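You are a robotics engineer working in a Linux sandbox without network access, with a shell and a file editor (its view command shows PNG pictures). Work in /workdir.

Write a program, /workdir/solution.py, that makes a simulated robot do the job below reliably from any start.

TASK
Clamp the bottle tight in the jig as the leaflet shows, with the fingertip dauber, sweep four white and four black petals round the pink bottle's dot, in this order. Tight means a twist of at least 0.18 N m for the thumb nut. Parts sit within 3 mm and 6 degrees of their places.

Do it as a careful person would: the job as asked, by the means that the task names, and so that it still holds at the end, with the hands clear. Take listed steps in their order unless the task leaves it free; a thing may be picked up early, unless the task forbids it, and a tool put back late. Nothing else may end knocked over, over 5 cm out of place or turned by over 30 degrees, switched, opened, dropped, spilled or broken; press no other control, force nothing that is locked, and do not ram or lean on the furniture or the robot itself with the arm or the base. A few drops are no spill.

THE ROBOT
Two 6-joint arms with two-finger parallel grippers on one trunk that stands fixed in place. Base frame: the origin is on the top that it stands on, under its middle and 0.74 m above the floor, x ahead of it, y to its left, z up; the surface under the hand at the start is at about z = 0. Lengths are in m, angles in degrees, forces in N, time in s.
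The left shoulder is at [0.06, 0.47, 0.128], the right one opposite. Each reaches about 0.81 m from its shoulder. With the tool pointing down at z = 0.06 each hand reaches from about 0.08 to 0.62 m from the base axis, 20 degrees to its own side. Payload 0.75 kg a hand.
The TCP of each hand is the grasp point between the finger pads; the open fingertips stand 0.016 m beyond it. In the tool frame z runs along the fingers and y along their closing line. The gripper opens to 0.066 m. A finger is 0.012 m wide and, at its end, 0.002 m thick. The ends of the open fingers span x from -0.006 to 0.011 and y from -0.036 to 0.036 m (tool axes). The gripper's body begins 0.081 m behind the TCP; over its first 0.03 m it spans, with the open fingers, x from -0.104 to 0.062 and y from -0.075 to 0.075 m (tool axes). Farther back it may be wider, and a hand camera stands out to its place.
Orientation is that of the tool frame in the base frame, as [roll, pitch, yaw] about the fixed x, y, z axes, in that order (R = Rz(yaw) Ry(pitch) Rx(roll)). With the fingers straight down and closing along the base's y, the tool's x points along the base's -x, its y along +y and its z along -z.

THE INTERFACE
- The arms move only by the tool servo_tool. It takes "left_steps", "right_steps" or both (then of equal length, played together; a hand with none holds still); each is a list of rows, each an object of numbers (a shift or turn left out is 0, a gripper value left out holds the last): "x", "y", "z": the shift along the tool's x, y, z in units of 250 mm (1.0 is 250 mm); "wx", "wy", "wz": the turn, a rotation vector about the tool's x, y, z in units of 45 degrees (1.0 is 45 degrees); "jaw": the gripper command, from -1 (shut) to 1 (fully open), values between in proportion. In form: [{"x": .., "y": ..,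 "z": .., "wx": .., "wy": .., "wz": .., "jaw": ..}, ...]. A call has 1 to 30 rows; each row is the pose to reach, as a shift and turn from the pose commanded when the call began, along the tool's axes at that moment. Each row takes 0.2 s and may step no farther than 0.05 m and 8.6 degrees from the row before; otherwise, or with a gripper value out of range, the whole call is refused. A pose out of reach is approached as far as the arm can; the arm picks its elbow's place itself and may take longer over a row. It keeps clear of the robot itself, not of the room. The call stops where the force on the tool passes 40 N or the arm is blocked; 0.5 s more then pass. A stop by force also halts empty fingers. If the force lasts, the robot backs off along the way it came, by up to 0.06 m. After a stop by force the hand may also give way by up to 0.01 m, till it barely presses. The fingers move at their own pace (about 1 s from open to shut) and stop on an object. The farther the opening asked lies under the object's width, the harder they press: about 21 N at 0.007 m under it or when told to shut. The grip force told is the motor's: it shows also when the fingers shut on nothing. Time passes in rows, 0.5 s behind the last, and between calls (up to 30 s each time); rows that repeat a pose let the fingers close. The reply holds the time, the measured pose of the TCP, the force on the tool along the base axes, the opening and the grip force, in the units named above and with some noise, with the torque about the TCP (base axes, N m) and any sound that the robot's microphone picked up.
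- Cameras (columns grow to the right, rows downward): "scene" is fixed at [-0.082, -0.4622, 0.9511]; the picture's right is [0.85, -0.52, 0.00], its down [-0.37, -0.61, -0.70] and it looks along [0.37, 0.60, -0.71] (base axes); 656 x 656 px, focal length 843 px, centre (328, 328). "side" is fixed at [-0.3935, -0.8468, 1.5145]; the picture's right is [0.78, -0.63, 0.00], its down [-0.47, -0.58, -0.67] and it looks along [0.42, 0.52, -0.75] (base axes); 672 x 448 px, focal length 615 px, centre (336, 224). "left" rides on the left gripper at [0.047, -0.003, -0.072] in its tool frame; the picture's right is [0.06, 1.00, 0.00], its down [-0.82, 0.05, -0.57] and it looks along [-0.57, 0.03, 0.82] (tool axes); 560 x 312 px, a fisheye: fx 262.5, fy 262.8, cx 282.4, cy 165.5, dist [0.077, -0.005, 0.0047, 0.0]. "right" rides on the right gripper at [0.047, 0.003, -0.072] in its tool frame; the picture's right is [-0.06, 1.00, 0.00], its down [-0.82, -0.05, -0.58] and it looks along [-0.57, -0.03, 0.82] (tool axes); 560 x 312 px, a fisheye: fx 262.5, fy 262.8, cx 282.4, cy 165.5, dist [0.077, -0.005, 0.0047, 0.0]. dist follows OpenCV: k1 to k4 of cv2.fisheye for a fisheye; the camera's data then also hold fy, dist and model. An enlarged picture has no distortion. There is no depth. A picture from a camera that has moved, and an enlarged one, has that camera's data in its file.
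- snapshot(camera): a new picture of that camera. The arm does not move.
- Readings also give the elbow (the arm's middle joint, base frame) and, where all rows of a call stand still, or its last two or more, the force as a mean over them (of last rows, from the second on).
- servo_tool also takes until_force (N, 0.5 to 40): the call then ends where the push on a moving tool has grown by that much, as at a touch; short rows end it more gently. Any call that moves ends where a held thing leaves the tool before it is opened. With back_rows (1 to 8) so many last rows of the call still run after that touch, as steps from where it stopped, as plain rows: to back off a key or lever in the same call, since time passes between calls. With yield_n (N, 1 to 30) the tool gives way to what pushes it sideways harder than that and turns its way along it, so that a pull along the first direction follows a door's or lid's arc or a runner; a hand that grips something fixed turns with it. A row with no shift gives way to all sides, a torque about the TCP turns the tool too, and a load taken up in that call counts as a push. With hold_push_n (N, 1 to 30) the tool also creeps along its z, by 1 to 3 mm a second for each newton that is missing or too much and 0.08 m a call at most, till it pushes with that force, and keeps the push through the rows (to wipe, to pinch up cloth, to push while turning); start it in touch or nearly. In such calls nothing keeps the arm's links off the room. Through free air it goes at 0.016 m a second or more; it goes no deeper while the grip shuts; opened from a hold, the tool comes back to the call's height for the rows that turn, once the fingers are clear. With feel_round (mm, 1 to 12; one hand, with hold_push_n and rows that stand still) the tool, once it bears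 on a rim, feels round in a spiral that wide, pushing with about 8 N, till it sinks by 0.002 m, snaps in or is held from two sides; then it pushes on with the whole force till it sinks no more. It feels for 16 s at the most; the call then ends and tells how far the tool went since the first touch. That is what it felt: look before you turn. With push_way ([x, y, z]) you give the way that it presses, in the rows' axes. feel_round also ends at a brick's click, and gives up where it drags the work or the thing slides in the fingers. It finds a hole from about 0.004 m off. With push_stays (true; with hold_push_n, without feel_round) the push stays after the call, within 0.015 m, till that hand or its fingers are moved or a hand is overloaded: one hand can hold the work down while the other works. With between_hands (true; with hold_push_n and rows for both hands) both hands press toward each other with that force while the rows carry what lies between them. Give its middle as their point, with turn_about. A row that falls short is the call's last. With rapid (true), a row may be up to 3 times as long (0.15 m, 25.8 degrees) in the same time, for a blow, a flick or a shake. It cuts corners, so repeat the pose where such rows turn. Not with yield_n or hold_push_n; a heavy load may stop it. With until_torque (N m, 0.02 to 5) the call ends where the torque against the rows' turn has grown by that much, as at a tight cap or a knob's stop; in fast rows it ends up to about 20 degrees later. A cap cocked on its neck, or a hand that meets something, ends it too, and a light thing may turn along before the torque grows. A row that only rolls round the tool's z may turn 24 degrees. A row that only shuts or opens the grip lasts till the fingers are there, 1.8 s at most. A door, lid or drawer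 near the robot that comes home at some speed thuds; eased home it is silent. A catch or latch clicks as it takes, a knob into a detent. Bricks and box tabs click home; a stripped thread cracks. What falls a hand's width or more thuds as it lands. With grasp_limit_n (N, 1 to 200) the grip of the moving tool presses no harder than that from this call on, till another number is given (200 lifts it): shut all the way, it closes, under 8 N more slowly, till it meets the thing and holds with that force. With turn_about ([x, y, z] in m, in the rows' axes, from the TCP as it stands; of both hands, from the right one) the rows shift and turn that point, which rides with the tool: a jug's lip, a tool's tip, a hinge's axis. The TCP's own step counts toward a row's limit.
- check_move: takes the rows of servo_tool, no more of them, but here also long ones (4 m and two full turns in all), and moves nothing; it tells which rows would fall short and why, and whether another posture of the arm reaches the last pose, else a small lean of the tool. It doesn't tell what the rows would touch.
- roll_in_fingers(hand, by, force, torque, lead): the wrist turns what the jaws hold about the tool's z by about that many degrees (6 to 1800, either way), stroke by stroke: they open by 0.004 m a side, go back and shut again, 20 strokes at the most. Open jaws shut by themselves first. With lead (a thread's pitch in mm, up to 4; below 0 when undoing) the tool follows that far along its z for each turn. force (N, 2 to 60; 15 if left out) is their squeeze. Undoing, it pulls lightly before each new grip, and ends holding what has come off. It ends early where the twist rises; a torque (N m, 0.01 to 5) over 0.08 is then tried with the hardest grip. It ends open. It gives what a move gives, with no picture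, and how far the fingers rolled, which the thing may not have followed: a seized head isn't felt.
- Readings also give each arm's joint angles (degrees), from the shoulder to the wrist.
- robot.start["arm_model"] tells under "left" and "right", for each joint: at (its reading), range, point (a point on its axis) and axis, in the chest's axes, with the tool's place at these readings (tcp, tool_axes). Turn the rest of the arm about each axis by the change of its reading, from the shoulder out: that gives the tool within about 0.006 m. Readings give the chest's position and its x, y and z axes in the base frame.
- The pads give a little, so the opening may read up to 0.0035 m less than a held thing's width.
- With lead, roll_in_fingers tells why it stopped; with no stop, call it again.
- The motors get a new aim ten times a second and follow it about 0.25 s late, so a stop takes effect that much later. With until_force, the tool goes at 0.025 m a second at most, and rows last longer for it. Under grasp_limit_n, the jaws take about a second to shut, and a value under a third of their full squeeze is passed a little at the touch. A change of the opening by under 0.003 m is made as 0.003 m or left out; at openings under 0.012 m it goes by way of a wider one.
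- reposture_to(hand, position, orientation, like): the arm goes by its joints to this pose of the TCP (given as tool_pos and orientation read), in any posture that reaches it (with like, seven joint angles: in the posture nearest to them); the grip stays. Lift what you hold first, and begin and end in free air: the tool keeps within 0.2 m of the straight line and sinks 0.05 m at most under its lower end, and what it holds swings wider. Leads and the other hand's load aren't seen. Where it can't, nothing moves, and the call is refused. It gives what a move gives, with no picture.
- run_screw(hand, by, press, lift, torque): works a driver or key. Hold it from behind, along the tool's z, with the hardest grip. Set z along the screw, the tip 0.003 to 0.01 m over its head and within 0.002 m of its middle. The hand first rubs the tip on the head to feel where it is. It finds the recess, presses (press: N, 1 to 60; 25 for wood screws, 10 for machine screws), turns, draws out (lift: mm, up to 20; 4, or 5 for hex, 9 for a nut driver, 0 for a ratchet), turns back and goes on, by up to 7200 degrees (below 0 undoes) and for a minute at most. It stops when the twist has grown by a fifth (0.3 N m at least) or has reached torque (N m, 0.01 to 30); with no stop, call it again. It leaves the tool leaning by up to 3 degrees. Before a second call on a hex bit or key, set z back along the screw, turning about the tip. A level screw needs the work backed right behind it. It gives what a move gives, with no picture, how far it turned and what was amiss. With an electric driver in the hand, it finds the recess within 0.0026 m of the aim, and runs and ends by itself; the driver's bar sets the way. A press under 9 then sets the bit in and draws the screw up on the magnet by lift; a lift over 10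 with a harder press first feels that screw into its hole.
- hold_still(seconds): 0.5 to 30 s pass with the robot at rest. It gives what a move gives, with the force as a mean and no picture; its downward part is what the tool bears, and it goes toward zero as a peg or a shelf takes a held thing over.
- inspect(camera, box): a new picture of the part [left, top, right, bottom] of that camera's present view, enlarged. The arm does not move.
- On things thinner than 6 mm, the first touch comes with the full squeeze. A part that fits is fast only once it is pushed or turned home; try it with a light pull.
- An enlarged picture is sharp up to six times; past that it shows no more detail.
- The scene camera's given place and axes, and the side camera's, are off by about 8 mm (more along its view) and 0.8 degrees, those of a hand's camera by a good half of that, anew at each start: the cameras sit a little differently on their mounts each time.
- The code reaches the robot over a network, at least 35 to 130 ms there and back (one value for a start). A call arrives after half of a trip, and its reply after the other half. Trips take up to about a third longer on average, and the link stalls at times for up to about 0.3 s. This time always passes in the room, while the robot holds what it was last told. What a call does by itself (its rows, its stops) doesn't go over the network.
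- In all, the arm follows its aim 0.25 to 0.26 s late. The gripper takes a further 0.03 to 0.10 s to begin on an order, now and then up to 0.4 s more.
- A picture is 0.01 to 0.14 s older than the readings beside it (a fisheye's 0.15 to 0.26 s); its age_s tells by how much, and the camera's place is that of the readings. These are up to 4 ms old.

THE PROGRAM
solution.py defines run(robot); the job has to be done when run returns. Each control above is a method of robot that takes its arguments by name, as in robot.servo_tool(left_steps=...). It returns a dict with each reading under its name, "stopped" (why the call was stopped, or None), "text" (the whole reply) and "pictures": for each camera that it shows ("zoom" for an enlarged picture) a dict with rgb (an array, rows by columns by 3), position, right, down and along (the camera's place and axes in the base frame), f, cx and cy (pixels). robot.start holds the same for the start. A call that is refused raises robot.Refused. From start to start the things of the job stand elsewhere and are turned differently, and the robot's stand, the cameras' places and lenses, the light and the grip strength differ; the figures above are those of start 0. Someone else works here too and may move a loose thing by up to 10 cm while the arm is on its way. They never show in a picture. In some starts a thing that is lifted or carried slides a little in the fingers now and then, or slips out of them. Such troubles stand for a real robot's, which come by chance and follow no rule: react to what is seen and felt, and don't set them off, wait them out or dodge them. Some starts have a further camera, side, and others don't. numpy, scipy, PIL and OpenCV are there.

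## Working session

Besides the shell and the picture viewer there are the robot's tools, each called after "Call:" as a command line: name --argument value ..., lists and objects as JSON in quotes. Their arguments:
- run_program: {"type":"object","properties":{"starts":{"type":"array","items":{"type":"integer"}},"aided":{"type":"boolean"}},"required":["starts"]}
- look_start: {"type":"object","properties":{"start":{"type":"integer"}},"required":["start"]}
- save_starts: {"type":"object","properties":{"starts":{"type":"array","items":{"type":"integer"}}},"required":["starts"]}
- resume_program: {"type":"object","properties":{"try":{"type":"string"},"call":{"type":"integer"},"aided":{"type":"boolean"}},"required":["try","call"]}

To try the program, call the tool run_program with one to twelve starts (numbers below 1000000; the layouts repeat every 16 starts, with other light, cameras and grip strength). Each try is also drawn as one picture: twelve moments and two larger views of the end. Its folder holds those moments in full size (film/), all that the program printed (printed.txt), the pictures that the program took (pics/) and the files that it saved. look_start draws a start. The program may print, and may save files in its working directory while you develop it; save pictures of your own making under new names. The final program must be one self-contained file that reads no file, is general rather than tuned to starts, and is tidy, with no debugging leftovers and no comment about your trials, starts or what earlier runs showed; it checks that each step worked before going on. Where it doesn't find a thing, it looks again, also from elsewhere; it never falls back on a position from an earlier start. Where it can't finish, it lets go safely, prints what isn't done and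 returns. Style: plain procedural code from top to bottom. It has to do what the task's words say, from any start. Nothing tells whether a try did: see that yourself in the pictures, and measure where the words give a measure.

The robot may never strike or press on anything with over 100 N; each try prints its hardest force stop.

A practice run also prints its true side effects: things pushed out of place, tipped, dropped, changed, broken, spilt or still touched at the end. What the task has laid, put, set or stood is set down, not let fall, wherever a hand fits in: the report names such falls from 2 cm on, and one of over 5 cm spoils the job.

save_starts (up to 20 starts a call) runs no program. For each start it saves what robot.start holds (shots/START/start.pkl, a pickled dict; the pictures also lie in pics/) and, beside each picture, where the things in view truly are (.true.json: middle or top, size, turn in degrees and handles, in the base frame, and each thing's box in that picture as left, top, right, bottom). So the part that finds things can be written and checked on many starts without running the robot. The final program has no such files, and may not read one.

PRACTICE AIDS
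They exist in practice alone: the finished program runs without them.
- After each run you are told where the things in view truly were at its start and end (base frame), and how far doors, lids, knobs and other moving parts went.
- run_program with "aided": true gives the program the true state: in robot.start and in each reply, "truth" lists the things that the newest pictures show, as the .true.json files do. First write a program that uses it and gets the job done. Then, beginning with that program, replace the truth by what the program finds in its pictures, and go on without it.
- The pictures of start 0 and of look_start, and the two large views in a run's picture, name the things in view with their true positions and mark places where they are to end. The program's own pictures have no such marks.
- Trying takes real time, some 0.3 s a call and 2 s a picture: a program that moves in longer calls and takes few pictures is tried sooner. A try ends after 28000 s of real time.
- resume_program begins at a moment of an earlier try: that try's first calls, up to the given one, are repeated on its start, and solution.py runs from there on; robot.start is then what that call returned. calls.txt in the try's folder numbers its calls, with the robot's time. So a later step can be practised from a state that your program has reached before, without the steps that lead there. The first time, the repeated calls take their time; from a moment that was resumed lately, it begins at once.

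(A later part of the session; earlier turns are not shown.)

```bash
cd /workdir && sed -n 620,1120p /tmp/final.py
```

```text
def true_pose(arm, angles):
    return warp(arm, angles, arm["errors"])[0] @ forward(arm, angles)[0][0]


def hand_pose(arm):
    """Where the tool truly is: the reading, corrected by the calibration and by the last look."""
    T = warp(arm, arm["angles"], arm["errors"])[0] @ arm["read"]
    return pose(T[:3, 3] + arm["fix"][:3], Rotation.from_rotvec(arm["fix"][3:]).as_matrix() @ T[:3, :3])


def correct(arm, true):
    """Takes over a true pose of the tool that was seen in a picture."""
    T = warp(arm, arm["angles"], arm["errors"])[0] @ arm["read"]
    arm["fix"] = np.r_[true[:3, 3] - T[:3, 3], to_vector(true @ inv(T))[3:]]


def pose_doubt(arm):
    """Covariance of the tool's true pose, in its own frame."""
    base = warp(arm, arm["angles"], arm["errors"])[0] @ arm["read"]
    rates = np.stack([to_vector(inv(base) @ warp(arm, arm["angles"], arm["errors"] + 0.01 * step)[0] @ arm["read"])
                      for step in np.eye(len(ERROR_SPREAD))], 1) / 0.01
    return rates @ arm["error_doubt"] @ rates.T + np.diag(spread(1.0, 0.3) ** 2)


def calibrate(arm):
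    """Fits the arm's errors to all the tool poses that were seen against the jig."""
    angles, reads, trues, weights = (np.array(column) for column in zip(*arm["sightings"]))

    def misses(errors):
        gaps = np.linalg.inv(trues) @ warp(arm, angles, errors) @ reads
        gaps = np.c_[gaps[:, :3, 3], Rotation.from_matrix(gaps[:, :3, :3]).as_rotvec()]
        return np.r_[np.einsum("kij,kj->ki", weights, gaps).ravel(), errors / ERROR_SPREAD]

    result = least_squares(misses, arm["errors"], loss="soft_l1", f_scale=2.0)
    arm["errors"], arm["error_doubt"] = result.x, np.linalg.inv(result.jac.T @ result.jac)


def joint_rates(arm, angles):
    """How the tool shifts and turns, in the base's axes, for each degree of each joint."""
    tools, axes, points = forward(arm, angles)
    return np.r_[np.cross(axes[0], tools[0, :3, 3] - points[0]).T, axes[0].T] * DEG


def overreach(arm, angles):
    """For rows of joint angles, how far they are beyond a safe range (degrees) or reach (mm); below zero within both."""
    low, high = np.array(arm["model"]["range"])[JOINTS].T
    points = forward(arm, angles)[2]
    beyond = np.maximum(low + 3 - angles, angles - high + 3).max(-1)
    return np.maximum(beyond, (np.linalg.norm(points[:, 4] - points[:, 1], axis=1) - WRIST_REACH) / MM)


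def angles_for(arm, target):
    """Joint angles that put the tool at a true pose with the elbow up, or None if it is out of reach."""
    bearing = np.arctan2(*(target[:3, 3] - 0.19 * target[:3, 2] - arm["foot"])[1::-1]) / DEG
    angles = np.array([arm["model"]["axis"][0][2] * bearing, 10.0, 100.0, 0.0, 70.0, 0.0])
    tools, axes, _ = forward(arm, angles)
    angles[5] = wrap(heading(inv(tools[0]) @ target) * np.sign(axes[0, 5] @ tools[0, :3, 2]))
    for _ in range(20):
        tool = true_pose(arm, angles)
        gap = np.r_[target[:3, 3] - tool[:3, 3], to_vector(target @ inv(tool))[3:]]
        if np.abs(gap).max() < 1e-4:
            angles[5] = wrap(angles[5])
            return angles if overreach(arm, angles)[0] < 0 else None
        rates = joint_rates(arm, angles)
        step = np.linalg.solve(rates.T @ rates + 1e-9 * np.eye(6), rates.T @ gap)
        angles = angles + step * min(1, 25 / np.abs(step).max())
    return None


def row(step):
    return dict(zip(("x", "y", "z", "wx", "wy", "wz"), map(float, np.r_[step[:3] / 0.25, step[3:] / DEG / 45])))


def play(arm, rows, **options):
    """Plays rows. Unless options ask for a stop, a stop means that the hand has met or lost something."""
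    try:
        reply = note(arm, arm["robot"].servo_tool(**{arm["side"] + "_steps": rows}, **options))
    except arm["robot"].Refused as refusal:
        raise Failed("a move of the %s arm was refused: %s" % (arm["side"], refusal))
    if reply["stopped"] and not options:
        raise Failed("the %s arm %s" % (arm["side"], reply["stopped"].split(";")[0]))
    return reply


def follow(arm, path, rest=1, **options):
    """Plays tool poses, given relative to the present one, in as few calls as they need."""
    path, origin = list(path) + [path[-1]] * rest, np.eye(4)
    for first in range(0, len(path), 30):
        reply = play(arm, [row(to_vector(inv(origin) @ T)) for T in path[first:first + 30]], **options)
        origin = path[first:first + 30][-1]
        if reply["stopped"]:
            break
    return reply


def eased(step, pace=20.0, spin=6.0):
    """Shares of a step, row by row, that start and end gently: pace mm and spin degrees a row at most."""
    count = int(np.ceil(1.3 * max(np.linalg.norm(step[:3]) / MM / pace, np.linalg.norm(step[3:]) / DEG / spin, 0.1)))
    s = np.arange(1, count + 1) / count
    return s - 0.3 * np.sin(2 * np.pi * s) / (2 * np.pi)


def glide(arm, target, pace=20.0, rest=1, **options):
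    """A straight move to a true pose near by."""
    step = to_vector(inv(hand_pose(arm)) @ target)
    return follow(arm, [from_vector(step * s) for s in eased(step, pace)], rest, **options)


def settle(arm, target, mm=(1.0, 1.0, 2.0), degrees=0.7, tries=12, point=np.eye(4)):
    """Nudges a point that rides with the tool to a true pose; the joints stick, so it takes many small steps."""
    for count in range(tries + 1):
        now = hand_pose(arm) @ point
        gap = np.r_[target[:3, 3] - now[:3, 3], to_vector(target @ inv(now))[3:]]
        if (np.abs(to_vector(inv(target) @ now)) <= spread(np.array(mm), np.array(degrees))).all():
            return True
        if count < tries:
            gap *= np.r_[0.55, 0.55, 0.8, 0.5, 0.5, 0.5] if count else 0.8
            aim = pose(now[:3, 3] + gap[:3], Rotation.from_rotvec(gap[3:]).as_matrix() @ now[:3, :3])
            glide(arm, aim @ inv(point), rest=0)
    return False


def set_opening(arm, millimetres, rows=1, **options):
    jaw = float(np.clip(2 * millimetres / FULL_OPENING - 1, -1, 1))
    return play(arm, [{"jaw": jaw}] * rows, **options)


# ---------------------------------------------------------------- keeping clear

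ROOMY = 0.02      # the distance from everything that long moves keep


def finger_solids(opening, grow):
    sections = (((8.9, -1), (0, 2), 15.5), ((20, -21), (5, 26), -39), ((26, -28), (6, 34), -52), ((20, -28), (8, 34), -80))
    return [solid([(x, side * (opening / 2 + y), z) for xs, ys, z in piece for x in xs for y in ys], grow)
            for side in (1, -1) for piece in (sections[:2], sections[1:])]


@cache
def hand_skin(opening):
    """Points on the fingers, the rail, the camera, the mount opposite it and the wrist, in the tool's frame."""
    body = (((-28, 26), (-75, 75), (-115, -81)), ((35, 62), (-12, 12), (-88, -64)),
            ((-104, -55), (-23, 23), (-140, -98)), ((-32, 32), (-35, 35), (-230, -115)))
    return np.concatenate([skin(finger_solids(opening, 0), 6), skin([block(*ranges) for ranges in body], 13)])


def distance_to(things, clouds):
    """For each cloud of points, its least distance from the things' solids; below zero where it reaches into one."""
    least = np.full(len(clouds), ROOMY + 0.025)
    points, owners = clouds.reshape(-1, 3), np.repeat(np.arange(len(clouds)), clouds.shape[1])
    low, high = points.min(0), points.max(0)
    for thing in things:
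        for body in thing["shape"]["solids"]:
            corners = carry(thing["pose"], body["corners"])
            start, end = corners.min(0) - least.max(), corners.max(0) + least.max()
            if (start < high).all() and (end > low).all():
                near = ((points > start) & (points < end)).all(1)
                gaps = carry(inv(thing["pose"]), points[near]) @ body["planes"][:, :3].T + body["planes"][:, 3]
                np.minimum.at(least, owners[near], gaps.max(1))
    return least


def obstacles(arm, room, *spared):
    """All that stands on the table, but for the held part and the spared ones."""
    parts = [part for part in room["parts"] if not any(part is other for other in (arm["load"], *spared))]
    return [room["jig"]] + room["racks"] + parts


def off_foot(points):
    """How far points, given from the arm's foot, are from the space that the robot keeps free round that foot."""
    radius, height = np.hypot(points[..., 0], points[..., 1]), points[..., 2]
    return np.minimum(np.maximum(radius - 0.106, height - 0.076), np.maximum(radius - 0.068, height - 0.17)).min(-1)


def clearance(arm, room, angles, things, opening, cargo=None):
    """For rows of joint angles, how far the hand, points that it carries and the arm's links are from everything."""
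    tools, axes, points = forward(arm, angles)
    true = warp(arm, angles, arm["errors"]) @ tools
    own = hand_skin(round(opening))
    hand = (own if cargo is None else np.concatenate([own, cargo])) @ true[:, :3, :3].transpose(0, 2, 1) + true[:, None, :3, 3]
    own = own @ tools[:, :3, :3].transpose(0, 2, 1) + tools[:, None, :3, 3]
    shoulder, elbow, wrist = points[:, 1], points[:, 2], points[:, 4]
    knee = shoulder + Rotation.from_rotvec(-11.3 * DEG * axes[:, 1]).apply(elbow - shoulder)
    links = np.concatenate([np.linspace(shoulder, knee, 16, axis=1), np.linspace(elbow, wrist, 12, axis=1)], 1)
    upper_arm = np.linalg.norm(own[:, ::5, None] - links[:, None, :12:2], axis=-1).min((1, 2)) - 0.05
    foot_error = arm["errors"][10:] * MM
    return np.min([distance_to(things + room["walls"], hand), distance_to(room["walls"], links + foot_error) - 0.022,
                   hand[..., 2].min(1) + 0.007, upper_arm, off_foot(own - arm["foot"]),
                   off_foot(hand - arm["foot"] - foot_error) + 0.008], 0)


def cargo_of(arm):
    return carry(arm["grip"], arm["load"]["kind"]["skin"]) if arm["load"] else None


def swing(arm, goal):
    """A move in which all joints turn evenly to the goal's angles."""
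    fine = forward(arm, np.linspace(arm["angles"], goal, 21))[0]
    length, angle = (20 * max(np.linalg.norm(to_vector(inv(a) @ b)[part]) for a, b in zip(fine, fine[1:]))
                     for part in (slice(3), slice(3, 6)))
    shares = eased(np.r_[length, 0, 0, angle, 0, 0], 28 if length > 0.08 else 28 / 3, 8.0)
    arm["fix"] = np.zeros(6)
    follow(arm, inv(fine[0]) @ forward(arm, arm["angles"] + np.outer(shares, goal - arm["angles"]))[0])


def stations(a, b):
    """Joint angles at short intervals on an even move."""
    return np.linspace(a, b, int(np.abs(b - a)[:5].max() / 1.5 + abs(b - a)[5] / 8) + 3)


def way_out(arm, start, hub, measure):
    """Joint angles on the roomiest short way from start to the hub, found step by step on a lattice."""
    moves = np.array([move for move in product((-1, 0, 1), (-1, 0, 1), (0, 1)) if any(move)])
    least = min(measure(start)[0] - 0.0015, 0.003)
    hub = np.r_[hub[:5], start[5]]
    queue, visited = [(0.0, 0.0, (0, 0, 0), [tuple(start)])], set()
    while queue and len(visited) < 500:
        _, cost, cell, way = heappop(queue)
        if cell not in visited:
            visited.add(cell)
            here = np.array(way[-1])
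            if measure(here)[0] > ROOMY and measure(stations(here, hub)).min() > ROOMY:
                return np.array(way + [hub])
            steps = np.linalg.solve(joint_rates(arm, here), np.c_[moves * 0.012, 0 * moves].T).T * [1, 1, 1, 1, 1, 0]
            steps *= np.minimum(1, 10 / np.abs(steps).max(1, keepdims=True))
            gaps = np.minimum(measure(here + steps / 2), measure(here + steps))
            costs = cost + np.linalg.norm(moves, axis=1) * (1 + 4 * (1 - gaps / ROOMY).clip(0) ** 2)
            remaining = np.linalg.norm(forward(arm, here + steps)[0][:, :3, 3] - forward(arm, hub)[0][0, :3, 3], axis=1)
            for k in np.flatnonzero((gaps > least) & (overreach(arm, here + steps) < max(overreach(arm, here)[0], 0))):
                heappush(queue, (costs[k] + 2 * remaining[k] / 0.012, costs[k], tuple(cell + moves[k]),
                                 way + [tuple(here + steps[k])]))
    raise Failed("the %s arm finds no clear way" % arm["side"])


def find_way(arm, room, goal):
    """Joint angles to pass on a clear way to the goal: by a hub in free air, with all short cuts that are as safe."""
    things, cargo = obstacles(arm, room), cargo_of(arm)

    def measure(angles):
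        return clearance(arm, room, angles, things, arm["opening"], cargo)

    if measure(stations(arm["angles"], goal)).min() > ROOMY:
        return [goal]
    inward = unit(room["jig"]["pose"][:3, 3] - arm["foot"])
    hub = angles_for(arm, pose(arm["foot"] + 0.33 * inward + [0, 0, 0.25]) @ DOWN)
    way = np.concatenate([way_out(arm, arm["angles"], hub, measure), way_out(arm, goal, hub, measure)[::-1]])
    gaps, passed = measure(way).clip(None, ROOMY), [0]
    while passed[-1] < len(way) - 1:
        for k in range(len(way) - 1, passed[-1], -1):
            cut = stations(way[passed[-1]], way[k])
            nearest = np.linalg.norm(cut[:, None, :3] - way[passed[-1]:k + 1, :3], axis=-1).argmin(1)
            if k == passed[-1] + 1 or (measure(cut) > gaps[passed[-1] + nearest] - 0.002).all():
                passed.append(k)
                break
    return way[passed[1:]]


def travel(arm, room, target):
    """Goes to a true pose on a clear way."""
    goal = angles_for(arm, target)
    if goal is None:
        raise Failed("a pose is out of the %s arm's reach" % arm["side"])
    for angles in find_way(arm, room, goal):
        swing(arm, angles)


def go_home(arm, room):
    for angles in find_way(arm, room, arm["home"]):
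        swing(arm, angles)

# ---------------------------------------------------------------- looking with a hand's camera

def finger_edges(opening):
    """The edges of the two fingers that the hand's camera sees, in the tool's frame."""
    lines = (((8.9, -0.1, 15.5), (-1, -0.1, 15.5), 0.6), ((-1, -0.1, 15.5), (-14, 3.5, -20), 1.5),
             ((8.9, 1.8, 15.5), (15.2, 15.6, -16), 1.5))
    return [stroke(*[(x, side * (opening / 2 + y), z) for x, y, z in (a, b)], pitch)
            for side in (1, -1) for a, b, pitch in lines]


def snapshot(arm):
    return prepare(arm["robot"].snapshot(camera=arm["side"])["pictures"][arm["side"]])


def enlarged(arm, wide, points, margin=12):
    """An enlarged picture of the part of the hand camera's view that holds these points."""
    pixels = project(wide, carry(inv(hand_pose(arm) @ arm["mount"]), points))
    rows, columns = wide["rgb"].shape[:2]
    low, high = (np.clip(end, 0, [columns, rows]) for end in (pixels.min(0), pixels.max(0)))
    half = np.clip((high - low).max() / 2 + margin, 50, 150)
    middle = np.clip((low + high) / 2, half, [columns - half, rows - half])
    box = [int(value) for value in np.r_[middle - half, middle + half]]
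    return prepare(arm["robot"].inspect(camera=arm["side"], box=box)["pictures"]["zoom"])


def own_blockers(arm, tool):
    """What hides the view from the hand itself: the fingers, and what they hold."""
    blockers = [placed(shape([], finger_solids(arm["opening"], 1.0)), tool)]
    if arm["load"]:
        blockers.append(placed(arm["load"]["shape"], tool @ arm["grip"]))
    return blockers


def find_mount(arm):
    """Finds the camera's place on the hand from how it sees the open and half-open fingers."""
    told = None
    for opening in (FULL_OPENING, 36.0, FULL_OPENING):
        set_opening(arm, opening, 4)
        wide = snapshot(arm)
        fingers = placed(shape(finger_edges(arm["opening"]), []), np.eye(4))
        if told is None:
            told, doubt = inv(arm["read"]) @ wide["told"], np.diag(spread(np.array([4, 4, 6]), 0.35) ** 2)
            A = transfer(told)
            arm["mount"] = inv(search(wide, told, fingers, [], A @ doubt @ A.T, 5000)) @ told
            arm["mount"] = pose(fit([wide], arm["mount"], [fingers], doubt=doubt)[:3, 3], told[:3, :3])
        near = enlarged(arm, wide, carry(hand_pose(arm), fingers["shape"]["edges"][:, :3]), 0)
        arm["mount"] = fit([wide, near], arm["mount"], [fingers], doubt=doubt, reaches=(4, 3, 2, 2))
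        doubt = wide["doubt"] + np.diag(spread(0.2, 0.05) ** 2)
    if fingers["match"] < 0.6:
        raise Failed("the %s camera does not make out its fingers" % arm["side"])


def camera_doubt(arm):
    A = transfer(inv(arm["mount"]))
    return A @ pose_doubt(arm) @ A.T


def sight_jig(arm, room, view, wide_search=False):
    """Finds the tool's true pose from the jig's edges, and adds it to the arm's calibration."""
    jig, tool = room["jig"], hand_pose(arm)
    camera, doubt = tool @ arm["mount"], camera_doubt(arm)
    others = [part for part in room["parts"] if part is not arm["load"]]
    if wide_search:
        A = transfer(inv(jig["pose"]) @ camera)
        seen = search(view, camera, jig, own_blockers(arm, tool) + others, A @ doubt @ A.T, 4000)
        camera = jig["pose"] @ inv(seen) @ camera
    camera = fit([view], camera, [jig], own_blockers(arm, camera @ inv(arm["mount"])) + others, 4 * doubt, (5, 3, 2, 2))
    if jig["match"] < 0.75 or jig["count"] < (200 if wide_search else 60):
        return False
    A = transfer(arm["mount"])
    weight = np.linalg.cholesky(np.linalg.inv(A @ view["doubt"] @ A.T + np.diag(spread(0.5, 0.25) ** 2))).T
    arm["sightings"].append((arm["angles"], arm["read"], camera @ inv(arm["mount"]), weight))
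    calibrate(arm)
    correct(arm, camera @ inv(arm["mount"]))
    return True


def sight_load(arm, room, view):
    """Finds how the held part sits between the fingers, in which it may have slid and swivelled."""
    blockers = own_blockers(arm, np.eye(4))[:1] + [placed(thing["shape"], inv(hand_pose(arm)) @ thing["pose"])
                                                   for thing in obstacles(arm, room)]
    doubts = [(0, (2.5, 0.7, 2.5), (1.5, 5, 1.5)), (0, (6, 1.5, 6), (10, 20, 4))]
    doubts += [(swivel, (10, 1.5, 10), (10, 45, 4)) for swivel in (0, 110, -110)]
    guesses = [placed(arm["load"]["shape"], TIPS @ turn("y", swivel) @ inv(TIPS) @ arm["grip"], mm, degrees, inv(arm["grip"]) @ TIPS)
               for swivel, mm, degrees in doubts]
    load = locate(view, arm["mount"], guesses[:2], blockers)
    if load["match"] < 0.6 or np.linalg.norm(to_vector(inv(arm["grip"]) @ load["pose"])[3:]) > 25 * DEG:
        load = locate(view, arm["mount"], guesses[1:], blockers)
    if load["match"] < 0.6 or arm["opening"] < EMPTY:
        raise Failed("the %s has slipped in the fingers" % arm["load"]["kind"]["name"])
    arm["grip"] = load["pose"]


def sight_part(arm, room, part, view, mm=6.0, degrees=5.0, tilt=0.7, rise=3.0, askew=False):
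    """Finds a part near where it was last seen: tilted as it was or, with askew, perhaps not. Returns whether it is there."""
    tool = hand_pose(arm)
    blockers = own_blockers(arm, tool) + obstacles(arm, room, part)
    tilt, room_axes = 4.0 if has_fallen(part) else tilt, pose(R=part["pose"][:3, :3].T)
    guesses = [placed(part["shape"], part["pose"], (mm, mm, rise), (tilt, tilt, degrees), room_axes),
               placed(part["shape"], part["pose"], 8, 7)]
    seen = locate(view, tool @ arm["mount"], guesses[:1 + askew], blockers)
    if seen["match"] > 0.65:
        part["pose"] = seen["pose"]
    return seen["match"] > 0.65


def aimed(arm, point, distance, yaw, lean):
    """A tool pose that shows a point at this distance, in the part of the picture that the fingers leave free."""
    R = (turn("z", yaw) @ turn("y", lean) @ DOWN)[:3, :3]
    sight = arm["mount"][:3, :3] @ [0, -np.sin(16 * DEG), np.cos(16 * DEG)]
    return pose(np.asarray(point) - R @ (arm["mount"][:3, 3] + distance * sight), R)

# ---------------------------------------------------------------- finding the jig and calibrating on it

CELL = 0.003
MAP_X, MAP_Y = np.meshgrid(np.arange(-0.1, 0.8, CELL), np.arange(-0.8, 0.8, CELL))


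def shown_at(view, image, points):
    """An image's values where these points of the room lie in its view, and which of them it shows."""
    points = carry(inv(view["camera"]), points)
    pixels = project(view, points)
    return sample(image, pixels), in_frame(view, pixels) & (unit(points)[..., 2] > 0.4) & (sample(view["open"], pixels) > 0)


def level(z):
    return np.stack([MAP_X, MAP_Y, np.full_like(MAP_X, z)], -1)


def share(views, images, points):
    """The mean of the images' values at points, over the views that show them; a lone view counts less."""
    values, shown = map(np.array, zip(*[shown_at(view, image, points) for view, image in zip(views, images)]))
    return (values * shown).sum(0) / (shown.sum(0) + 0.3)


def find_flat(views, shape_of_thing, allowed=True):
    """The pose on the table at which the long edges of a flat thing's top suit the pictures best."""
    heights, counts = np.unique(shape_of_thing["edges"][:, 2], return_counts=True)
    edges = shape_of_thing["edges"][shape_of_thing["edges"][:, 2] == heights[counts.argmax()]][::4]
    laid_out = [shown_at(view, view["image"], level(edges[0, 2])) for view in views]
    maps = sum(edge_maps({"image": image}, 1) * shown for image, shown in laid_out) / (sum(shown for _, shown in laid_out) + 0.3)
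    border = int(np.linalg.norm(edges[:, :2], axis=1).max() / CELL) + 2
    maps = np.pad(np.float32(maps * allowed), ((0, 0), (border, border), (border, border)))
    rows, columns = MAP_X.shape
    results = []
    for yaw in range(0, 360, 2):
        R = turn("z", yaw)[:3, :3]
        cells, along = np.round(edges[:, :3] @ R.T / CELL).astype(int) + border, edges[:, 3:] @ R.T
        bins = np.round(np.arctan2(-along[:, 0], along[:, 1]) * 8 / np.pi).astype(int) % 8
        merit = sum(maps[k, v:v + rows, u:u + columns] for k, (u, v, _) in zip(bins, cells))
        best = np.unravel_index(merit.argmax(), merit.shape)
        results.append((merit[best], shift(MAP_X[best], MAP_Y[best]) @ turn("z", yaw)))
    return max(results, key=lambda result: result[0])[1]


def find_jig(robot):
    """The jig as one of the fixed cameras shows it."""
    for camera in [name for name in ("scene", "side") if name in robot.start["pictures"]] * 2:
        view = prepare(robot.snapshot(camera=camera)["pictures"][camera])
        jig = placed(jig_shape(), find_flat([view], jig_shape()), (30, 30, 0), (0, 0, 3))
        fit([view], view["told"], [jig], doubt=np.diag(spread(8, 0.8) ** 2))
        if jig["match"] > 0.55:
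            return placed(jig["shape"], jig["pose"])
    raise Failed("the jig was not found")


def jig_views(arm, room):
    """Joint angles at which the hand is above the jig and sees many of its edges, each with their number."""
    jig, lens, rng, views = room["jig"], prepare(arm["robot"].start["pictures"][arm["side"]]), np.random.default_rng(0), []
    for _ in range(250):
        point = carry(jig["pose"], [0, rng.uniform(-0.15, 0.15), 0.018])
        bearing = np.arctan2(*(point - arm["foot"])[1::-1]) / DEG
        tool = aimed(arm, point, rng.uniform(0.24, 0.36), bearing + rng.uniform(-120, 120), rng.uniform(-25, 25))
        tool = pose(tool[:3, 3]) @ turn("z", bearing) @ turn("y", rng.uniform(-15, 10)) @ turn("z", -bearing) @ pose(R=tool[:3, :3])
        above = carry(inv(jig["pose"]), tool[:3, 3])
        angles = angles_for(arm, tool) if abs(above[0]) < 0.11 and above[2] > 0.18 else None
        if angles is not None and angles[1] > -12:
            count = len(visible_edges(lens, tool @ arm["mount"], jig, own_blockers(arm, tool)))
            if count > 330:
                views.append((angles, count))
    return views


def calibrate_on_jig(arm, room):
    """Looks at the jig from many postures, each as unlike the earlier ones as can be."""
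    views, visited = jig_views(arm, room), []
    while views and len(visited) < 14 and len(arm["sightings"]) < 7:
        if arm["sightings"]:
            merits = [min(np.linalg.norm((angles - other) * [1, 1, 1, 1, 1, 0.4]) for other in visited)
                      for angles, _ in views]
        else:
            merits = [count for _, count in views]
        angles, _ = views.pop(int(np.argmax(merits)))
        for station in find_way(arm, room, angles):
            swing(arm, station)
        if not visited:
            find_mount(arm)
        visited.append(angles)
        view = snapshot(arm)
        sight_jig(arm, room, view, wide_search=True)
    if len(arm["sightings"]) < 4:
        raise Failed("the %s camera does not make out the jig" % arm["side"])

# ---------------------------------------------------------------- surveying the table

# Places to look from: degrees inward from straight ahead of an arm's foot, distance from it, and the hand's lean.
NEAR_FAN = ((82, 0.27, 25), (62, 0.27, 25), (42, 0.27, 25), (22, 0.27, 25), (2, 0.27, 25))
FAR_FAN = ((5, 0.39, 10), (16, 0.4, -10), (28, 0.41, 10), (42, 0.41, -10), (52, 0.42, 10))


def blot(view, image, thing):
    """Clears the pixels of an image that a thing takes up in the view."""
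    for body in thing["shape"]["solids"]:
        pixels = project(view, carry(inv(view["camera"]) @ thing["pose"], skin([body], 5)))
        cv2.fillConvexPoly(image, cv2.convexHull(pixels.round().astype(np.int32)), 0)


def with_tones(arm, view):
    """Adds to a hand camera's view where it truly was, what the hand hides, and its colours beside the wood's."""
    view["camera"], view["blockers"] = hand_pose(arm) @ arm["mount"], own_blockers(arm, hand_pose(arm))
    for blocker in view["blockers"]:
        blot(view, view["open"], blocker)
    tones = view["image"] @ np.float32([[1 / 3, 1, 0], [1 / 3, -1, 1], [1 / 3, 0, -1]])
    warm = (view["open"] > 0) & (tones[..., 2] > 0) & (np.abs(tones[..., 1] + tones[..., 2] - 0.6) < 0.3)
    view["tones"] = tones - np.median(tones[warm], 0)
    return view


def of_colour(view, colour):
    """How surely, from 0 to 1, each pixel lies within a colour's ranges."""
```

```bash
cd /workdir && sed -n 1120,1560p /tmp/final.py
```

```text
    """How surely, from 0 to 1, each pixel lies within a colour's ranges."""
    low, high = np.float32(colour).T
    return np.clip(0.5 + np.minimum(view["tones"] - low, high - view["tones"]) / np.float32([0.2, 0.06, 0.06]), 0, 1).min(-1)


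def of_sort(view, sort):
    """How surely, from 0 to 1, each pixel has the looks of a sort of part.

    The neck rest, unlike broad shadows on the wood, is darker than what lies round it. The bottle may be burnt out to white.
    """
    image = of_colour(view, sort["colour"])
    if sort is REST:
        return image * np.clip(cv2.morphologyEx(view["tones"][..., 0], cv2.MORPH_BLACKHAT, np.ones((71, 71))) / 0.15 - 1, 0, 1)
    return np.maximum(image, np.float32(0.7) * (view["rgb"][..., 2] > 245)) if sort is BOTTLE else image


def look_round(arm, room, fan, aside=0.0):
    """Views of the table from a fan of high places; aside, in degrees, gives other places than the usual ones."""
    views, inward = [], -np.sign(arm["foot"][1])
    for bearing, radius, lean in fan:
        place = pose(arm["foot"] + arm["errors"][10:] * MM) @ turn("z", inward * (bearing + aside))
        travel(arm, room, place @ shift(radius, 0, 0.25) @ turn("z", -2 * inward * aside) @ turn("y", lean) @ DOWN)
        view = snapshot(arm)
        sight_jig(arm, room, view)
        views.append(with_tones(arm, view))
    return views


def find_walls(views):
    """The robot's trunk, and, from where the wood ends in something pale, the wall at the left and the cards at the back."""
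    paper, wood = (share(views, [of_colour(view, colour) for view in views], level(0)) for colour in (PAPER, WOOD))
    votes = paper - 3 * (wood > 0.5)
    back, left = (np.cumsum(np.flip(votes, axis), axis) for axis in (1, 0))
    walled = left.max(0) > 20
    wall = np.median(MAP_Y[::-1, 0][left.argmax(0)][walled]) / MM if walled.sum() > 30 else 900.0
    solids = [block((-600, 1000), (wall - margin, 1000), (z, 1000)) for margin, z in ((0, -10), (47, 250))]
    solids.append(solid([(x, y, z) for x, z in ((70, -10), (70, 90), (0, 400), (-300, -10), (-300, 400)) for y in (-70, 70)]))
    ys = MAP_Y[:, 0] / MM
    feet = np.where((back.max(1) > 5) & (ys < wall - 10), MAP_X[0, ::-1][back.argmax(1)], MAP_X.max()) / MM
    feet, first = grey_opening(median_filter(feet, 9), 61), 0
    for k in range(8, len(feet)):
        if k == len(feet) - 1 or (k - first >= 8 and np.ptp(feet[first:k + 1]) > 7):
            foot = feet[first:k].min() - 2
            solids.append(solid([(x, y, z) for x, z in ((foot, 0), (foot + 65, 280), (1000, 0), (1000, 280))
                                 for y in (ys[first] - 3, ys[k] + 3)]))
            first = k
    return [placed(shape([], solids), np.eye(4))]


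def refine(views, thing, blockers):
    """Fits a standing thing's edges in each view that shows it, and takes their middle. Returns how many views agree."""
    poses = []
    for view in views:
        camera, hiding = view["camera"], view["blockers"] + blockers
        seen = placed(thing["shape"], thing["pose"], (7, 7, 0), (1, 1, 5))
        facing_eye = ~hidden(camera[:3, 3], carry(seen["pose"], outline(seen, camera[:3, 3])[:, :3]), [seen])
        if len(visible_edges(view, camera, seen, hiding)) > 0.7 * facing_eye.sum():
            if locate(view, camera, [seen], hiding)["match"] > 0.75:
                poses.append(to_vector(inv(thing["pose"]) @ seen["pose"]))
    if not poses:
        return 0
    middle = np.median(poses, 0)
    thing["pose"] = thing["pose"] @ from_vector(middle * [1, 1, 0, 0, 0, 1])
    return (np.linalg.norm((poses - middle)[:, :3], axis=1) < 4 * MM).sum()


def covers(thing, points, margin):
    """Which points lie over a thing, within a margin."""
    corners = carry(thing["pose"], np.concatenate([body["corners"] for body in thing["shape"]["solids"]]))
    sides = ConvexHull(corners[:, :2]).equations
    return (points[..., :2] @ sides[:, :2].T + sides[:, 2]).max(-1) < margin


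def find_rack(arm, room, views):
    rack = placed(rack_shape(), find_flat(views, rack_shape(), open_table(arm, room)))
    return [rack] if refine(views, rack, []) else []


def open_table(arm, room, with_jig=False):
    """The cells of the map that are ahead of the robot, within an arm's reach and not behind a wall."""
    cells = level(0.001)
    away = np.linalg.norm(cells - arm["foot"] - arm["errors"][10:] * MM, axis=-1)
    free = (MAP_X > 0) & (away > 0.115) & (away < 0.6)
    free &= with_jig | ~covers(room["jig"], cells, 0.004)
    for body in room["walls"][0]["shape"]["solids"]:
        free &= (cells @ body["planes"][:, :3].T + body["planes"][:, 3]).max(-1) > 0
    return free


def on_floor(room, T):
    """A pose over the table, raised where the rack or the jig's plate lies under it."""
    floors = [(rack, RACK_FLOOR) for rack in room["racks"]] + [(room["jig"], PLATE)]
    return shift(z=sum(height * MM for thing, height in floors if covers(thing, T[:3, 3], 0))) @ T


def find_posture(views, part, spot, coloured, blockers):
    """The merit and the pose of a part near a spot: its present one, or a posture whose edges and colour suit the views better.

    coloured tells, for many poses, how much of the part lies on its colour.
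    """
    views = [view for view in views if shown_at(view, view["open"], spot[None, None, :3, 3])[1].all()]
    maps = {slack: [edge_maps(view, min(slack, 3)) for view in views] for slack in (5, 3, 2, 1)}
    sort = part["kind"]
    size = np.linalg.norm(np.ptp(sort["skin"], axis=0)) / MM

    def edges_at(T):
        return [visible_edges(view, view["camera"], placed(sort["shape"], T), view["blockers"] + blockers) for view in views]

    def merit(tries, slack, edges):
        agreeing = sum(len(seen) * (agreement(view, strengths, inv(view["camera"]) @ tries, seen[::1 + len(seen) // 60]) - 0.45)
                       for view, strengths, seen in zip(views, maps[slack], edges) if len(seen))
        return 0.15 + agreeing / usual_count + 0.5 * coloured(tries)

    usual_count = sum(map(len, edges_at(spot))) + 1
    results = [(merit(part["pose"][None], 1, edges_at(part["pose"]))[0], part["pose"])]
    for rank, posture in enumerate(sort["postures"]):
        rise, tilt = (size / 25, size / 12) if rank else (0, 0)
        seeds = np.array([climb(spot @ turn("z", yaw), np.diag(spread(np.array([size / 6, size / 6, rise]), np.array([0, 0, 17])) ** 2),
                                lambda tries, _: coloured(tries @ posture), 120) for yaw in range(0, 360, 45)])
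        colours = coloured(seeds @ posture)
        for T in seeds[colours > colours.max() - 0.08]:
            edges = edges_at(T @ posture)
            T = climb(T, np.diag(spread(np.array([4, 4, rise]), np.array([tilt, tilt, 10])) ** 2),
                      lambda tries, slack: merit(tries @ posture, slack, edges), 240) @ posture
            results.append((merit(T[None], 1, edges_at(T))[0], T))
    return max(results, key=lambda result: result[0])


def find_parts(arm, room, views, sort, count, any_posture, with_jig):
    """Up to so many parts of a sort: the places where the views agree on its colour and on its edges."""
    images = [of_sort(view, sort) for view in views]
    points = sort["skin"][np.random.default_rng(0).permutation(len(sort["skin"]))[:70]]
    size, table, found = np.linalg.norm(points[:, :2], axis=1).max(), open_table(arm, room, with_jig), []
    heights = [sort["postures"][0][2, 3] + np.percentile(points[:, 2], 70)] + [0.012] * any_posture + [0.03] * with_jig
    for (view, image), part in product(zip(views, images), room["parts"]):
        if part["kind"] is sort:
            blot(view, image, part)

    def coloured(tries, _=None, points=points):
        return share(views, images, points @ tries[:, :3, :3].transpose(0, 2, 1) + tries[:, None, :3, 3]).mean(1)

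    while len(found) < count + 9 and sum(score > 0.75 for score, _ in found) < count:
        evidence = table * np.max([cv2.GaussianBlur(layer, (0, 0), 1.5) - cv2.GaussianBlur(layer, (0, 0), size / CELL + 3)
                                   for layer in (share(views, images, level(z)) for z in heights)], 0)
        cell = np.unravel_index(evidence.argmax(), evidence.shape)
        if evidence[cell] < 0.15:
            break
        spot = shift(MAP_X[cell], MAP_Y[cell])
        T = climb(spot @ sort["postures"][0], np.diag([size / 2, size / 2, 0, 0, 0, 2]) ** 2, coloured, 700)
        part = {**placed(sort["shape"], on_floor(room, T)), "kind": sort}
        agreeing = refine(views, part, room["parts"]) if coloured(part["pose"][None])[0] > 0.3 else 0
        score = coloured(part["pose"][None])[0] + (0.1 * min(agreeing, 3) if agreeing else -0.18)
        if any_posture:
            score, T = find_posture(views, part, on_floor(room, spot), coloured, room["parts"])
            boss_up = sort is NUT and T[2, 2] > 0.9 and coloured(T[None], points=ring(0, 0, 17, 5.8)[:, :3])[0] < 0.4
            part["pose"] = T @ shift(z=17 * MM) @ turn("y", 180) if boss_up else T
        found.append((score, part))
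        table &= ~covers(part, level(0), 0.005) & (np.hypot(MAP_X - MAP_X[cell], MAP_Y - MAP_Y[cell]) > max(0.015, size / 3))
        for view, image in zip(views, images) if score > 0.4 else ():
            blot(view, image, part)
    return [part for score, part in sorted(found, key=lambda entry: -entry[0])[:count] if score > 0.5]


def find_paints(views, middle, reach):
    """The palette's big white and big black blob of paint within reach of a place, or None."""
    x, y = np.meshgrid(*[np.arange(-reach, reach, MM) + centre for centre in middle[:2]])
    cells, peaks = np.stack([x, y, np.full_like(x, 12 * MM)], -1), []
    for colour, radius in ((WHITE, 9.5), (BLACK, 7)):
        seen = share(views, [of_colour(view, colour) for view in views], cells)
        round_spot = cv2.GaussianBlur(seen, (0, 0), 0.6 * radius) - cv2.GaussianBlur(seen, (0, 0), 1.2 * radius)
        tops = (round_spot == cv2.dilate(round_spot, np.ones((11, 11)))) & (round_spot > 0.12)
        peaks.append(list(zip(round_spot[tops], cells[tops])))
    pairs = [(white * black, {"white": a, "black": b}) for (white, a), (black, b) in product(*peaks)
             if 0.044 < np.linalg.norm(a - b) < 0.058 and white * black > 0.07]
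    return max(pairs, key=lambda pair: pair[0])[1] if pairs else None


def find_loose(arm, room, fan, needed, views=(), upset=False):
    """Finds anew the needed parts that are not in the jig; where some are missing, looks from other places too.

    After an upset, parts may have fallen over, also on the jig's plate. Returns the views.
    """
    kept = [part for part in room["parts"] if part is arm["load"] or not any(part["kind"] is sort for sort, _ in needed)
            or (covers(room["jig"], part["pose"][:3, 3], 0) and not has_fallen(part))]
    views = list(views)
    for aside in (0, 10):
        if aside or not views:
            views += look_round(arm, room, fan, aside)
        room["parts"], missing = list(kept), 0
        for sort, count in needed:
            count -= sum(part["kind"] is sort for part in kept)
            any_posture = upset and bool(sort["holds"])
            found = find_parts(arm, room, views, sort, count, any_posture, any_posture and aside > 0) if count else []
            room["parts"] += found
            missing += count - len(found)
        if not missing:
            break
    return views


def loose(room, sort):
    """The parts of a sort that are not yet fitted."""
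    parts = [part for part in room["parts"] if part["kind"] is sort and not part.get("fitted")]
    if not parts:
        raise Failed("the %s is not found" % sort["name"])
    return parts


def forget(room, part):
    room["parts"] = [other for other in room["parts"] if other is not part]

# ---------------------------------------------------------------- taking a part

RESTAGING = 15      # what it costs, in a grasp's plan, to set a part down once more
HOPELESS = 90       # the cost from which on a grasp is not tried
SPARE = 12          # how much wider than a part the fingers open, in millimetres


def grip_pose(x, z, pitch, tips=TIPS, across=0):
    """The tool in the frame of a part that it holds; unless it is turned across, its camera is on the part's +x side."""
    return shift(x * MM, 0, z * MM) @ turn("z", 180 + across) @ turn("y", pitch) @ DOWN @ inv(tips)


def crampedness(arm, room, things, tool, opening):
    """A cost for working at a tool pose: it grows as room runs out there, just above it and on the way in."""
    way = [angles_for(arm, T) for T in (tool, shift(z=0.025) @ tool, tool @ shift(z=-0.04))]
    if any(angles is None for angles in way):
        return np.inf
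    room_left, wrist = clearance(arm, room, np.array(way), things, opening).min() / MM, abs(way[0][5])
    return 3 * max(10 - room_left, 0) + 10 * max(3 - room_left, 0) + wrist / 100 + max(wrist - 155, 0) / 2


def yaws_of(part):
    return range(0, 360, 30) if part["kind"] is NUT else (0, 180)


def best_turn(arm, room, part, place, grip, opening):
    """The cost of putting a part in its place with this grip, and the turn of the part that keeps it lowest."""
    things = obstacles(arm, room, part)
    return min((crampedness(arm, room, things, place @ turn("z", yaw) @ grip, opening), yaw) for yaw in yaws_of(part))


def awkwardness(tool, opening):
    """A cost for the hand's lean and for nearing the table: the farther behind the fingertips, the more room it wants."""
    points = hand_skin(round(opening))
    over_table = (carry(tool, points)[:, 2] + 0.12 * (points[:, 2] - TIPS[2, 3])).min() / MM
    return 0.2 * lean_of(tool) + 4 * max(lean_of(tool) - 53, 0) + 5 * max(1 - over_table, 0)


def best_posture(sort, grip, opening):
    """The cost of setting a part down out of this grip, and the posture to set it in: the nearer to upright, the better."""
    choices = [(40 * rank + awkwardness(posture @ turn("z", yaw) @ grip, opening), posture @ turn("z", yaw))
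               for (rank, posture), yaw in product(enumerate(sort["postures"]), (0, 180))]
    return min(choices, key=lambda choice: choice[0])


def righting_grips(sort, lying):
    """The grips for a part that lies in this pose, the best first, each with its cost and the width that it closes on.

    The hand leans one way to take the part and the other way to set it down, which turns the part by a quarter.
    """
    closing_lines, choices = {"x": turn("z", 90), "y": np.eye(4), "z": turn("x", 90)}, []
    for (x, z, axis, width), yaw, side, pitch in product(sort["holds"], (0, 180), (0, 180), np.arange(0, 360, 7.5)):
        tips = turn("z", yaw) @ shift(x * MM, 0, z * MM) @ closing_lines[axis] @ turn("z", side) @ turn("y", pitch) @ DOWN
        if lean_of(lying @ tips) < 62 and abs((lying @ tips)[2, 1]) < 0.35:
            for depth in (6, 2):
                grip = tips @ shift(z=depth * MM) @ inv(TIPS)
                sight = 0.15 * lean_of(lying @ grip @ turn("y", -35))
                cost = awkwardness(lying @ grip, width + SPARE) + best_posture(sort, grip, width + SPARE)[0] + sight + 6 - depth
                choices.append((cost, grip, width))
    return sorted(choices, key=lambda choice: choice[0])


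def plan_righting(arm, room, part):
    """Chooses how to take a fallen part. Returns a plan as plan_grasp does."""
    best, things = (2 * HOPELESS, part, None, 0), obstacles(arm, room, part)
    for cost, grip, width in righting_grips(part["kind"], part["pose"]):
        if cost < best[0]:
            cramped = max(crampedness(arm, room, things, part["pose"] @ grip @ shift(z=back), width + SPARE) for back in (0, -0.03))
            if cramped < HOPELESS / 2 and cost + 2 * cramped < best[0]:
                best = cost + 2 * cramped, part, grip, width
    return best


def plan_grasp(arm, room, part, place):
    """Chooses how to take a part so that there is room for the hand here and, if possible, at its place.

    Turns the part's frame to suit. Returns the plan's cost, the part, the grip (None if there is none) and the width
    that it closes on.
    """
    if has_fallen(part):
        return plan_righting(arm, room, part)
    grips, things = part["kind"]["grips"], obstacles(arm, room, part)
    cants = (0,) if part["pose"][2, 3] > 2 * MM else (0, 8, -8, 15, -15, 22, -22, 28, -28)
    choices = sorted((k * 1.5 + abs(pitch) * 0.2 + abs(cant) * 0.6, k, pitch, cant)
                     for k, pitch, cant in product(range(len(grips)), (0, 10, -10, 20, -20, 30, -30), cants))
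    best, put_costs = (HOPELESS, 0, None, 0), {}
    for cost, k, pitch, cant in choices:
        if cost > best[0]:
            break
        x, z, across, width = grips[k]
        grip = grip_pose(x, z, pitch, across=across) @ TIPS @ turn("x", cant) @ inv(TIPS)
        if not cant and (k, pitch) not in put_costs:
            put_costs[k, pitch] = min(best_turn(arm, room, part, place, grip, width + SPARE)[0], 2 * RESTAGING)
        cost += RESTAGING if cant else put_costs[k, pitch]
        for yaw in yaws_of(part) if cost < best[0] else ():
            total = cost + crampedness(arm, room, things, part["pose"] @ turn("z", yaw) @ grip, width + SPARE)
            if total < best[0]:
                best = total, yaw, grip, width
    cost, yaw, grip, width = best
    part["pose"] = part["pose"] @ turn("z", yaw)
    return cost, part, grip, width


def plan_way_to(arm, room, parts, place):
    """The plan for the handiest of these parts or, if all are hemmed in, for a loose neighbour that is in the way."""
    plans = [plan_grasp(arm, room, part, place) for part in parts]
    plan = min(plans, key=lambda plan: (plan[2] is None, plan[0]))
    if plan[2] is not None:
        return plan
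    points = np.array([carry(part["pose"], part["kind"]["skin"]) for part in parts])
    others = [other for other in obstacles(arm, room, *parts) if "kind" in other and other["kind"]["grips"] and not other.get("fitted")]
    for other in sorted(others, key=lambda other: distance_to([other], points).min()):
        plan = plan_grasp(arm, room, other, place)
        if plan[2] is not None and distance_to([other], points).min() < 0.04:
            return plan
    raise Failed("there is no room to take the " + parts[0]["kind"]["name"])


def come_to_part(arm, room, parts, place):
    """Brings the open hand over one of these parts, or one in their way. Returns it, the grip and the width that it closes on."""
    for _ in range(3):
        _, part, grip, width = plan_way_to(arm, room, parts, place)
        set_opening(arm, width + SPARE, 4)
        travel(arm, room, part["pose"] @ grip @ shift(z=-0.06))
        view = snapshot(arm)
        if sight_part(arm, room, part, view):
            return part, grip, width
        if not sight_part(arm, room, part, view, 18, 25, askew=True):
            break
    forget(room, part)
    raise Failed("the %s is not where it was" % part["kind"]["name"])


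def rise_clear(arm, room):
    """Raises the hand until it, or what it holds, is clear of everything, as far as there is room above."""
    for _ in range(8):
        points = carry(hand_pose(arm), cargo_of(arm) if arm["load"] else hand_skin(round(arm["opening"])))
        if points[:, 2].min() > (0.02 if arm["load"] else 0.11) and distance_to(obstacles(arm, room), points[None])[0] > 0.006:
            return
        above = angles_for(arm, shift(z=0.02) @ hand_pose(arm))
        if above is None:
            return
        here, higher = clearance(arm, room, np.array([arm["angles"], above]), [], arm["opening"])
        if higher < min(here - MM, 4 * MM):
            return
        glide(arm, shift(z=0.02) @ hand_pose(arm), 8, rest=0)
        if arm["load"]:
            sight_load(arm, room, snapshot(arm))


def take(arm, room, parts, place):
    """Takes up one of these parts, or one in their way, and measures how it sits in the fingers."""
    part, grip, width = come_to_part(arm, room, parts, place)
    name = part["kind"]["name"]
    settle(arm, part["pose"] @ grip @ shift(z=-0.06), (2, 1.5, 5), 1.0)
    glide(arm, part["pose"] @ grip @ shift(z=-0.012), 10)
    if not sight_part(arm, room, part, snapshot(arm), 2, 2):
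        forget(room, part)
        raise Failed("the %s is not where it was" % name)
    settle(arm, part["pose"] @ grip @ shift(z=-0.012), (2, 1.5, 5), 1.0)
    glide(arm, part["pose"] @ grip, 10)
    settle(arm, part["pose"] @ grip, (1.0, 1.0, 1.5), 1.0)
    if np.linalg.norm(to_vector(inv(part["pose"] @ grip) @ hand_pose(arm))[:3]) > 5 * MM:
        raise Failed("the hand does not get to the " + name)
    arm["grip"] = inv(hand_pose(arm)) @ part["pose"]
    set_opening(arm, 0, 3)
    if not width - 5 < arm["opening"] < width + 6:
        forget(room, part)
        raise Failed("the fingers missed the " + name)
    arm["load"] = part
    sight_load(arm, room, snapshot(arm))
    glide(arm, shift(z=0.03) @ hand_pose(arm), 8)
    sight_load(arm, room, snapshot(arm))
    rise_clear(arm, room)


# ---------------------------------------------------------------- setting a part down

BEARING = 8.0      # the upward force that shows a part to bear on something; the joints' friction reads as half of it


def off_place(arm, place):
    """How far the held part is from a place, in that place's axes."""
    return to_vector(inv(place) @ hand_pose(arm) @ arm["grip"])


def ease_down(arm, place, guided):
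    """Lowers the held part toward a place in small steps that also mend its line, until it bears on something.

    From so many millimetres above the place on, it is guided by its slot or stud and has some play.
    """
    play_in_slot, last = spread(1.2, 1.0), np.inf
    for _ in range(160):
        off = off_place(arm, place)
        stalled = off[2] > last - 0.4 * MM
        if arm["force"][2] > (BEARING if stalled else BEARING + 5) or off[2] < -2.5 * MM:
            break
        if off[2] < (guided - 3) * MM:
            stray = off - off.clip(-play_in_slot, play_in_slot)
            down = 2.0 * MM if np.abs(stray[:2]).max() < 0.7 * MM else 0.7 * MM
        else:
            stray = off
            down = 1.5 * MM if np.abs(off[:2]).max() < 0.5 * MM else 0.4 * MM
        aim, last = off - stray * [0.5, 0.5, 0, 0.6, 0.6, 0.6] - [0, 0, down, 0, 0, 0], off[2]
        glide(arm, place @ from_vector(aim) @ inv(arm["grip"]), rest=0)


def push_down(arm, force, rows, **options):
    play(arm, [{}] * rows, hold_push_n=force, push_way=(-hand_pose(arm)[2, :3]).tolist(), **options)


def draw_back(arm, height):
    """Draws the fingers back along their length until their tips are above a height."""
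    for _ in range(4):
        tips = hand_pose(arm) @ TIPS
        if tips[2, 3] < height:
            glide(arm, hand_pose(arm) @ shift(z=(height + 0.008 - tips[2, 3]) / tips[2, 2]), 12)


def let_go(arm, spare=SPARE + 1):
    """Opens the fingers and draws them back until they are clear of the part."""
    part, arm["load"] = arm["load"], None
    part["pose"] = hand_pose(arm) @ arm["grip"]
    set_opening(arm, arm["opening"] + spare, 3)
    draw_back(arm, carry(part["pose"], part["kind"]["skin"])[:, 2].max() + 0.02)


def free_spot(arm, room, posture):
    """The roomiest place on the table near by where the held part can be set in a posture and be taken again."""
    sort, here = arm["load"]["kind"], hand_pose(arm)[:3, 3]
```

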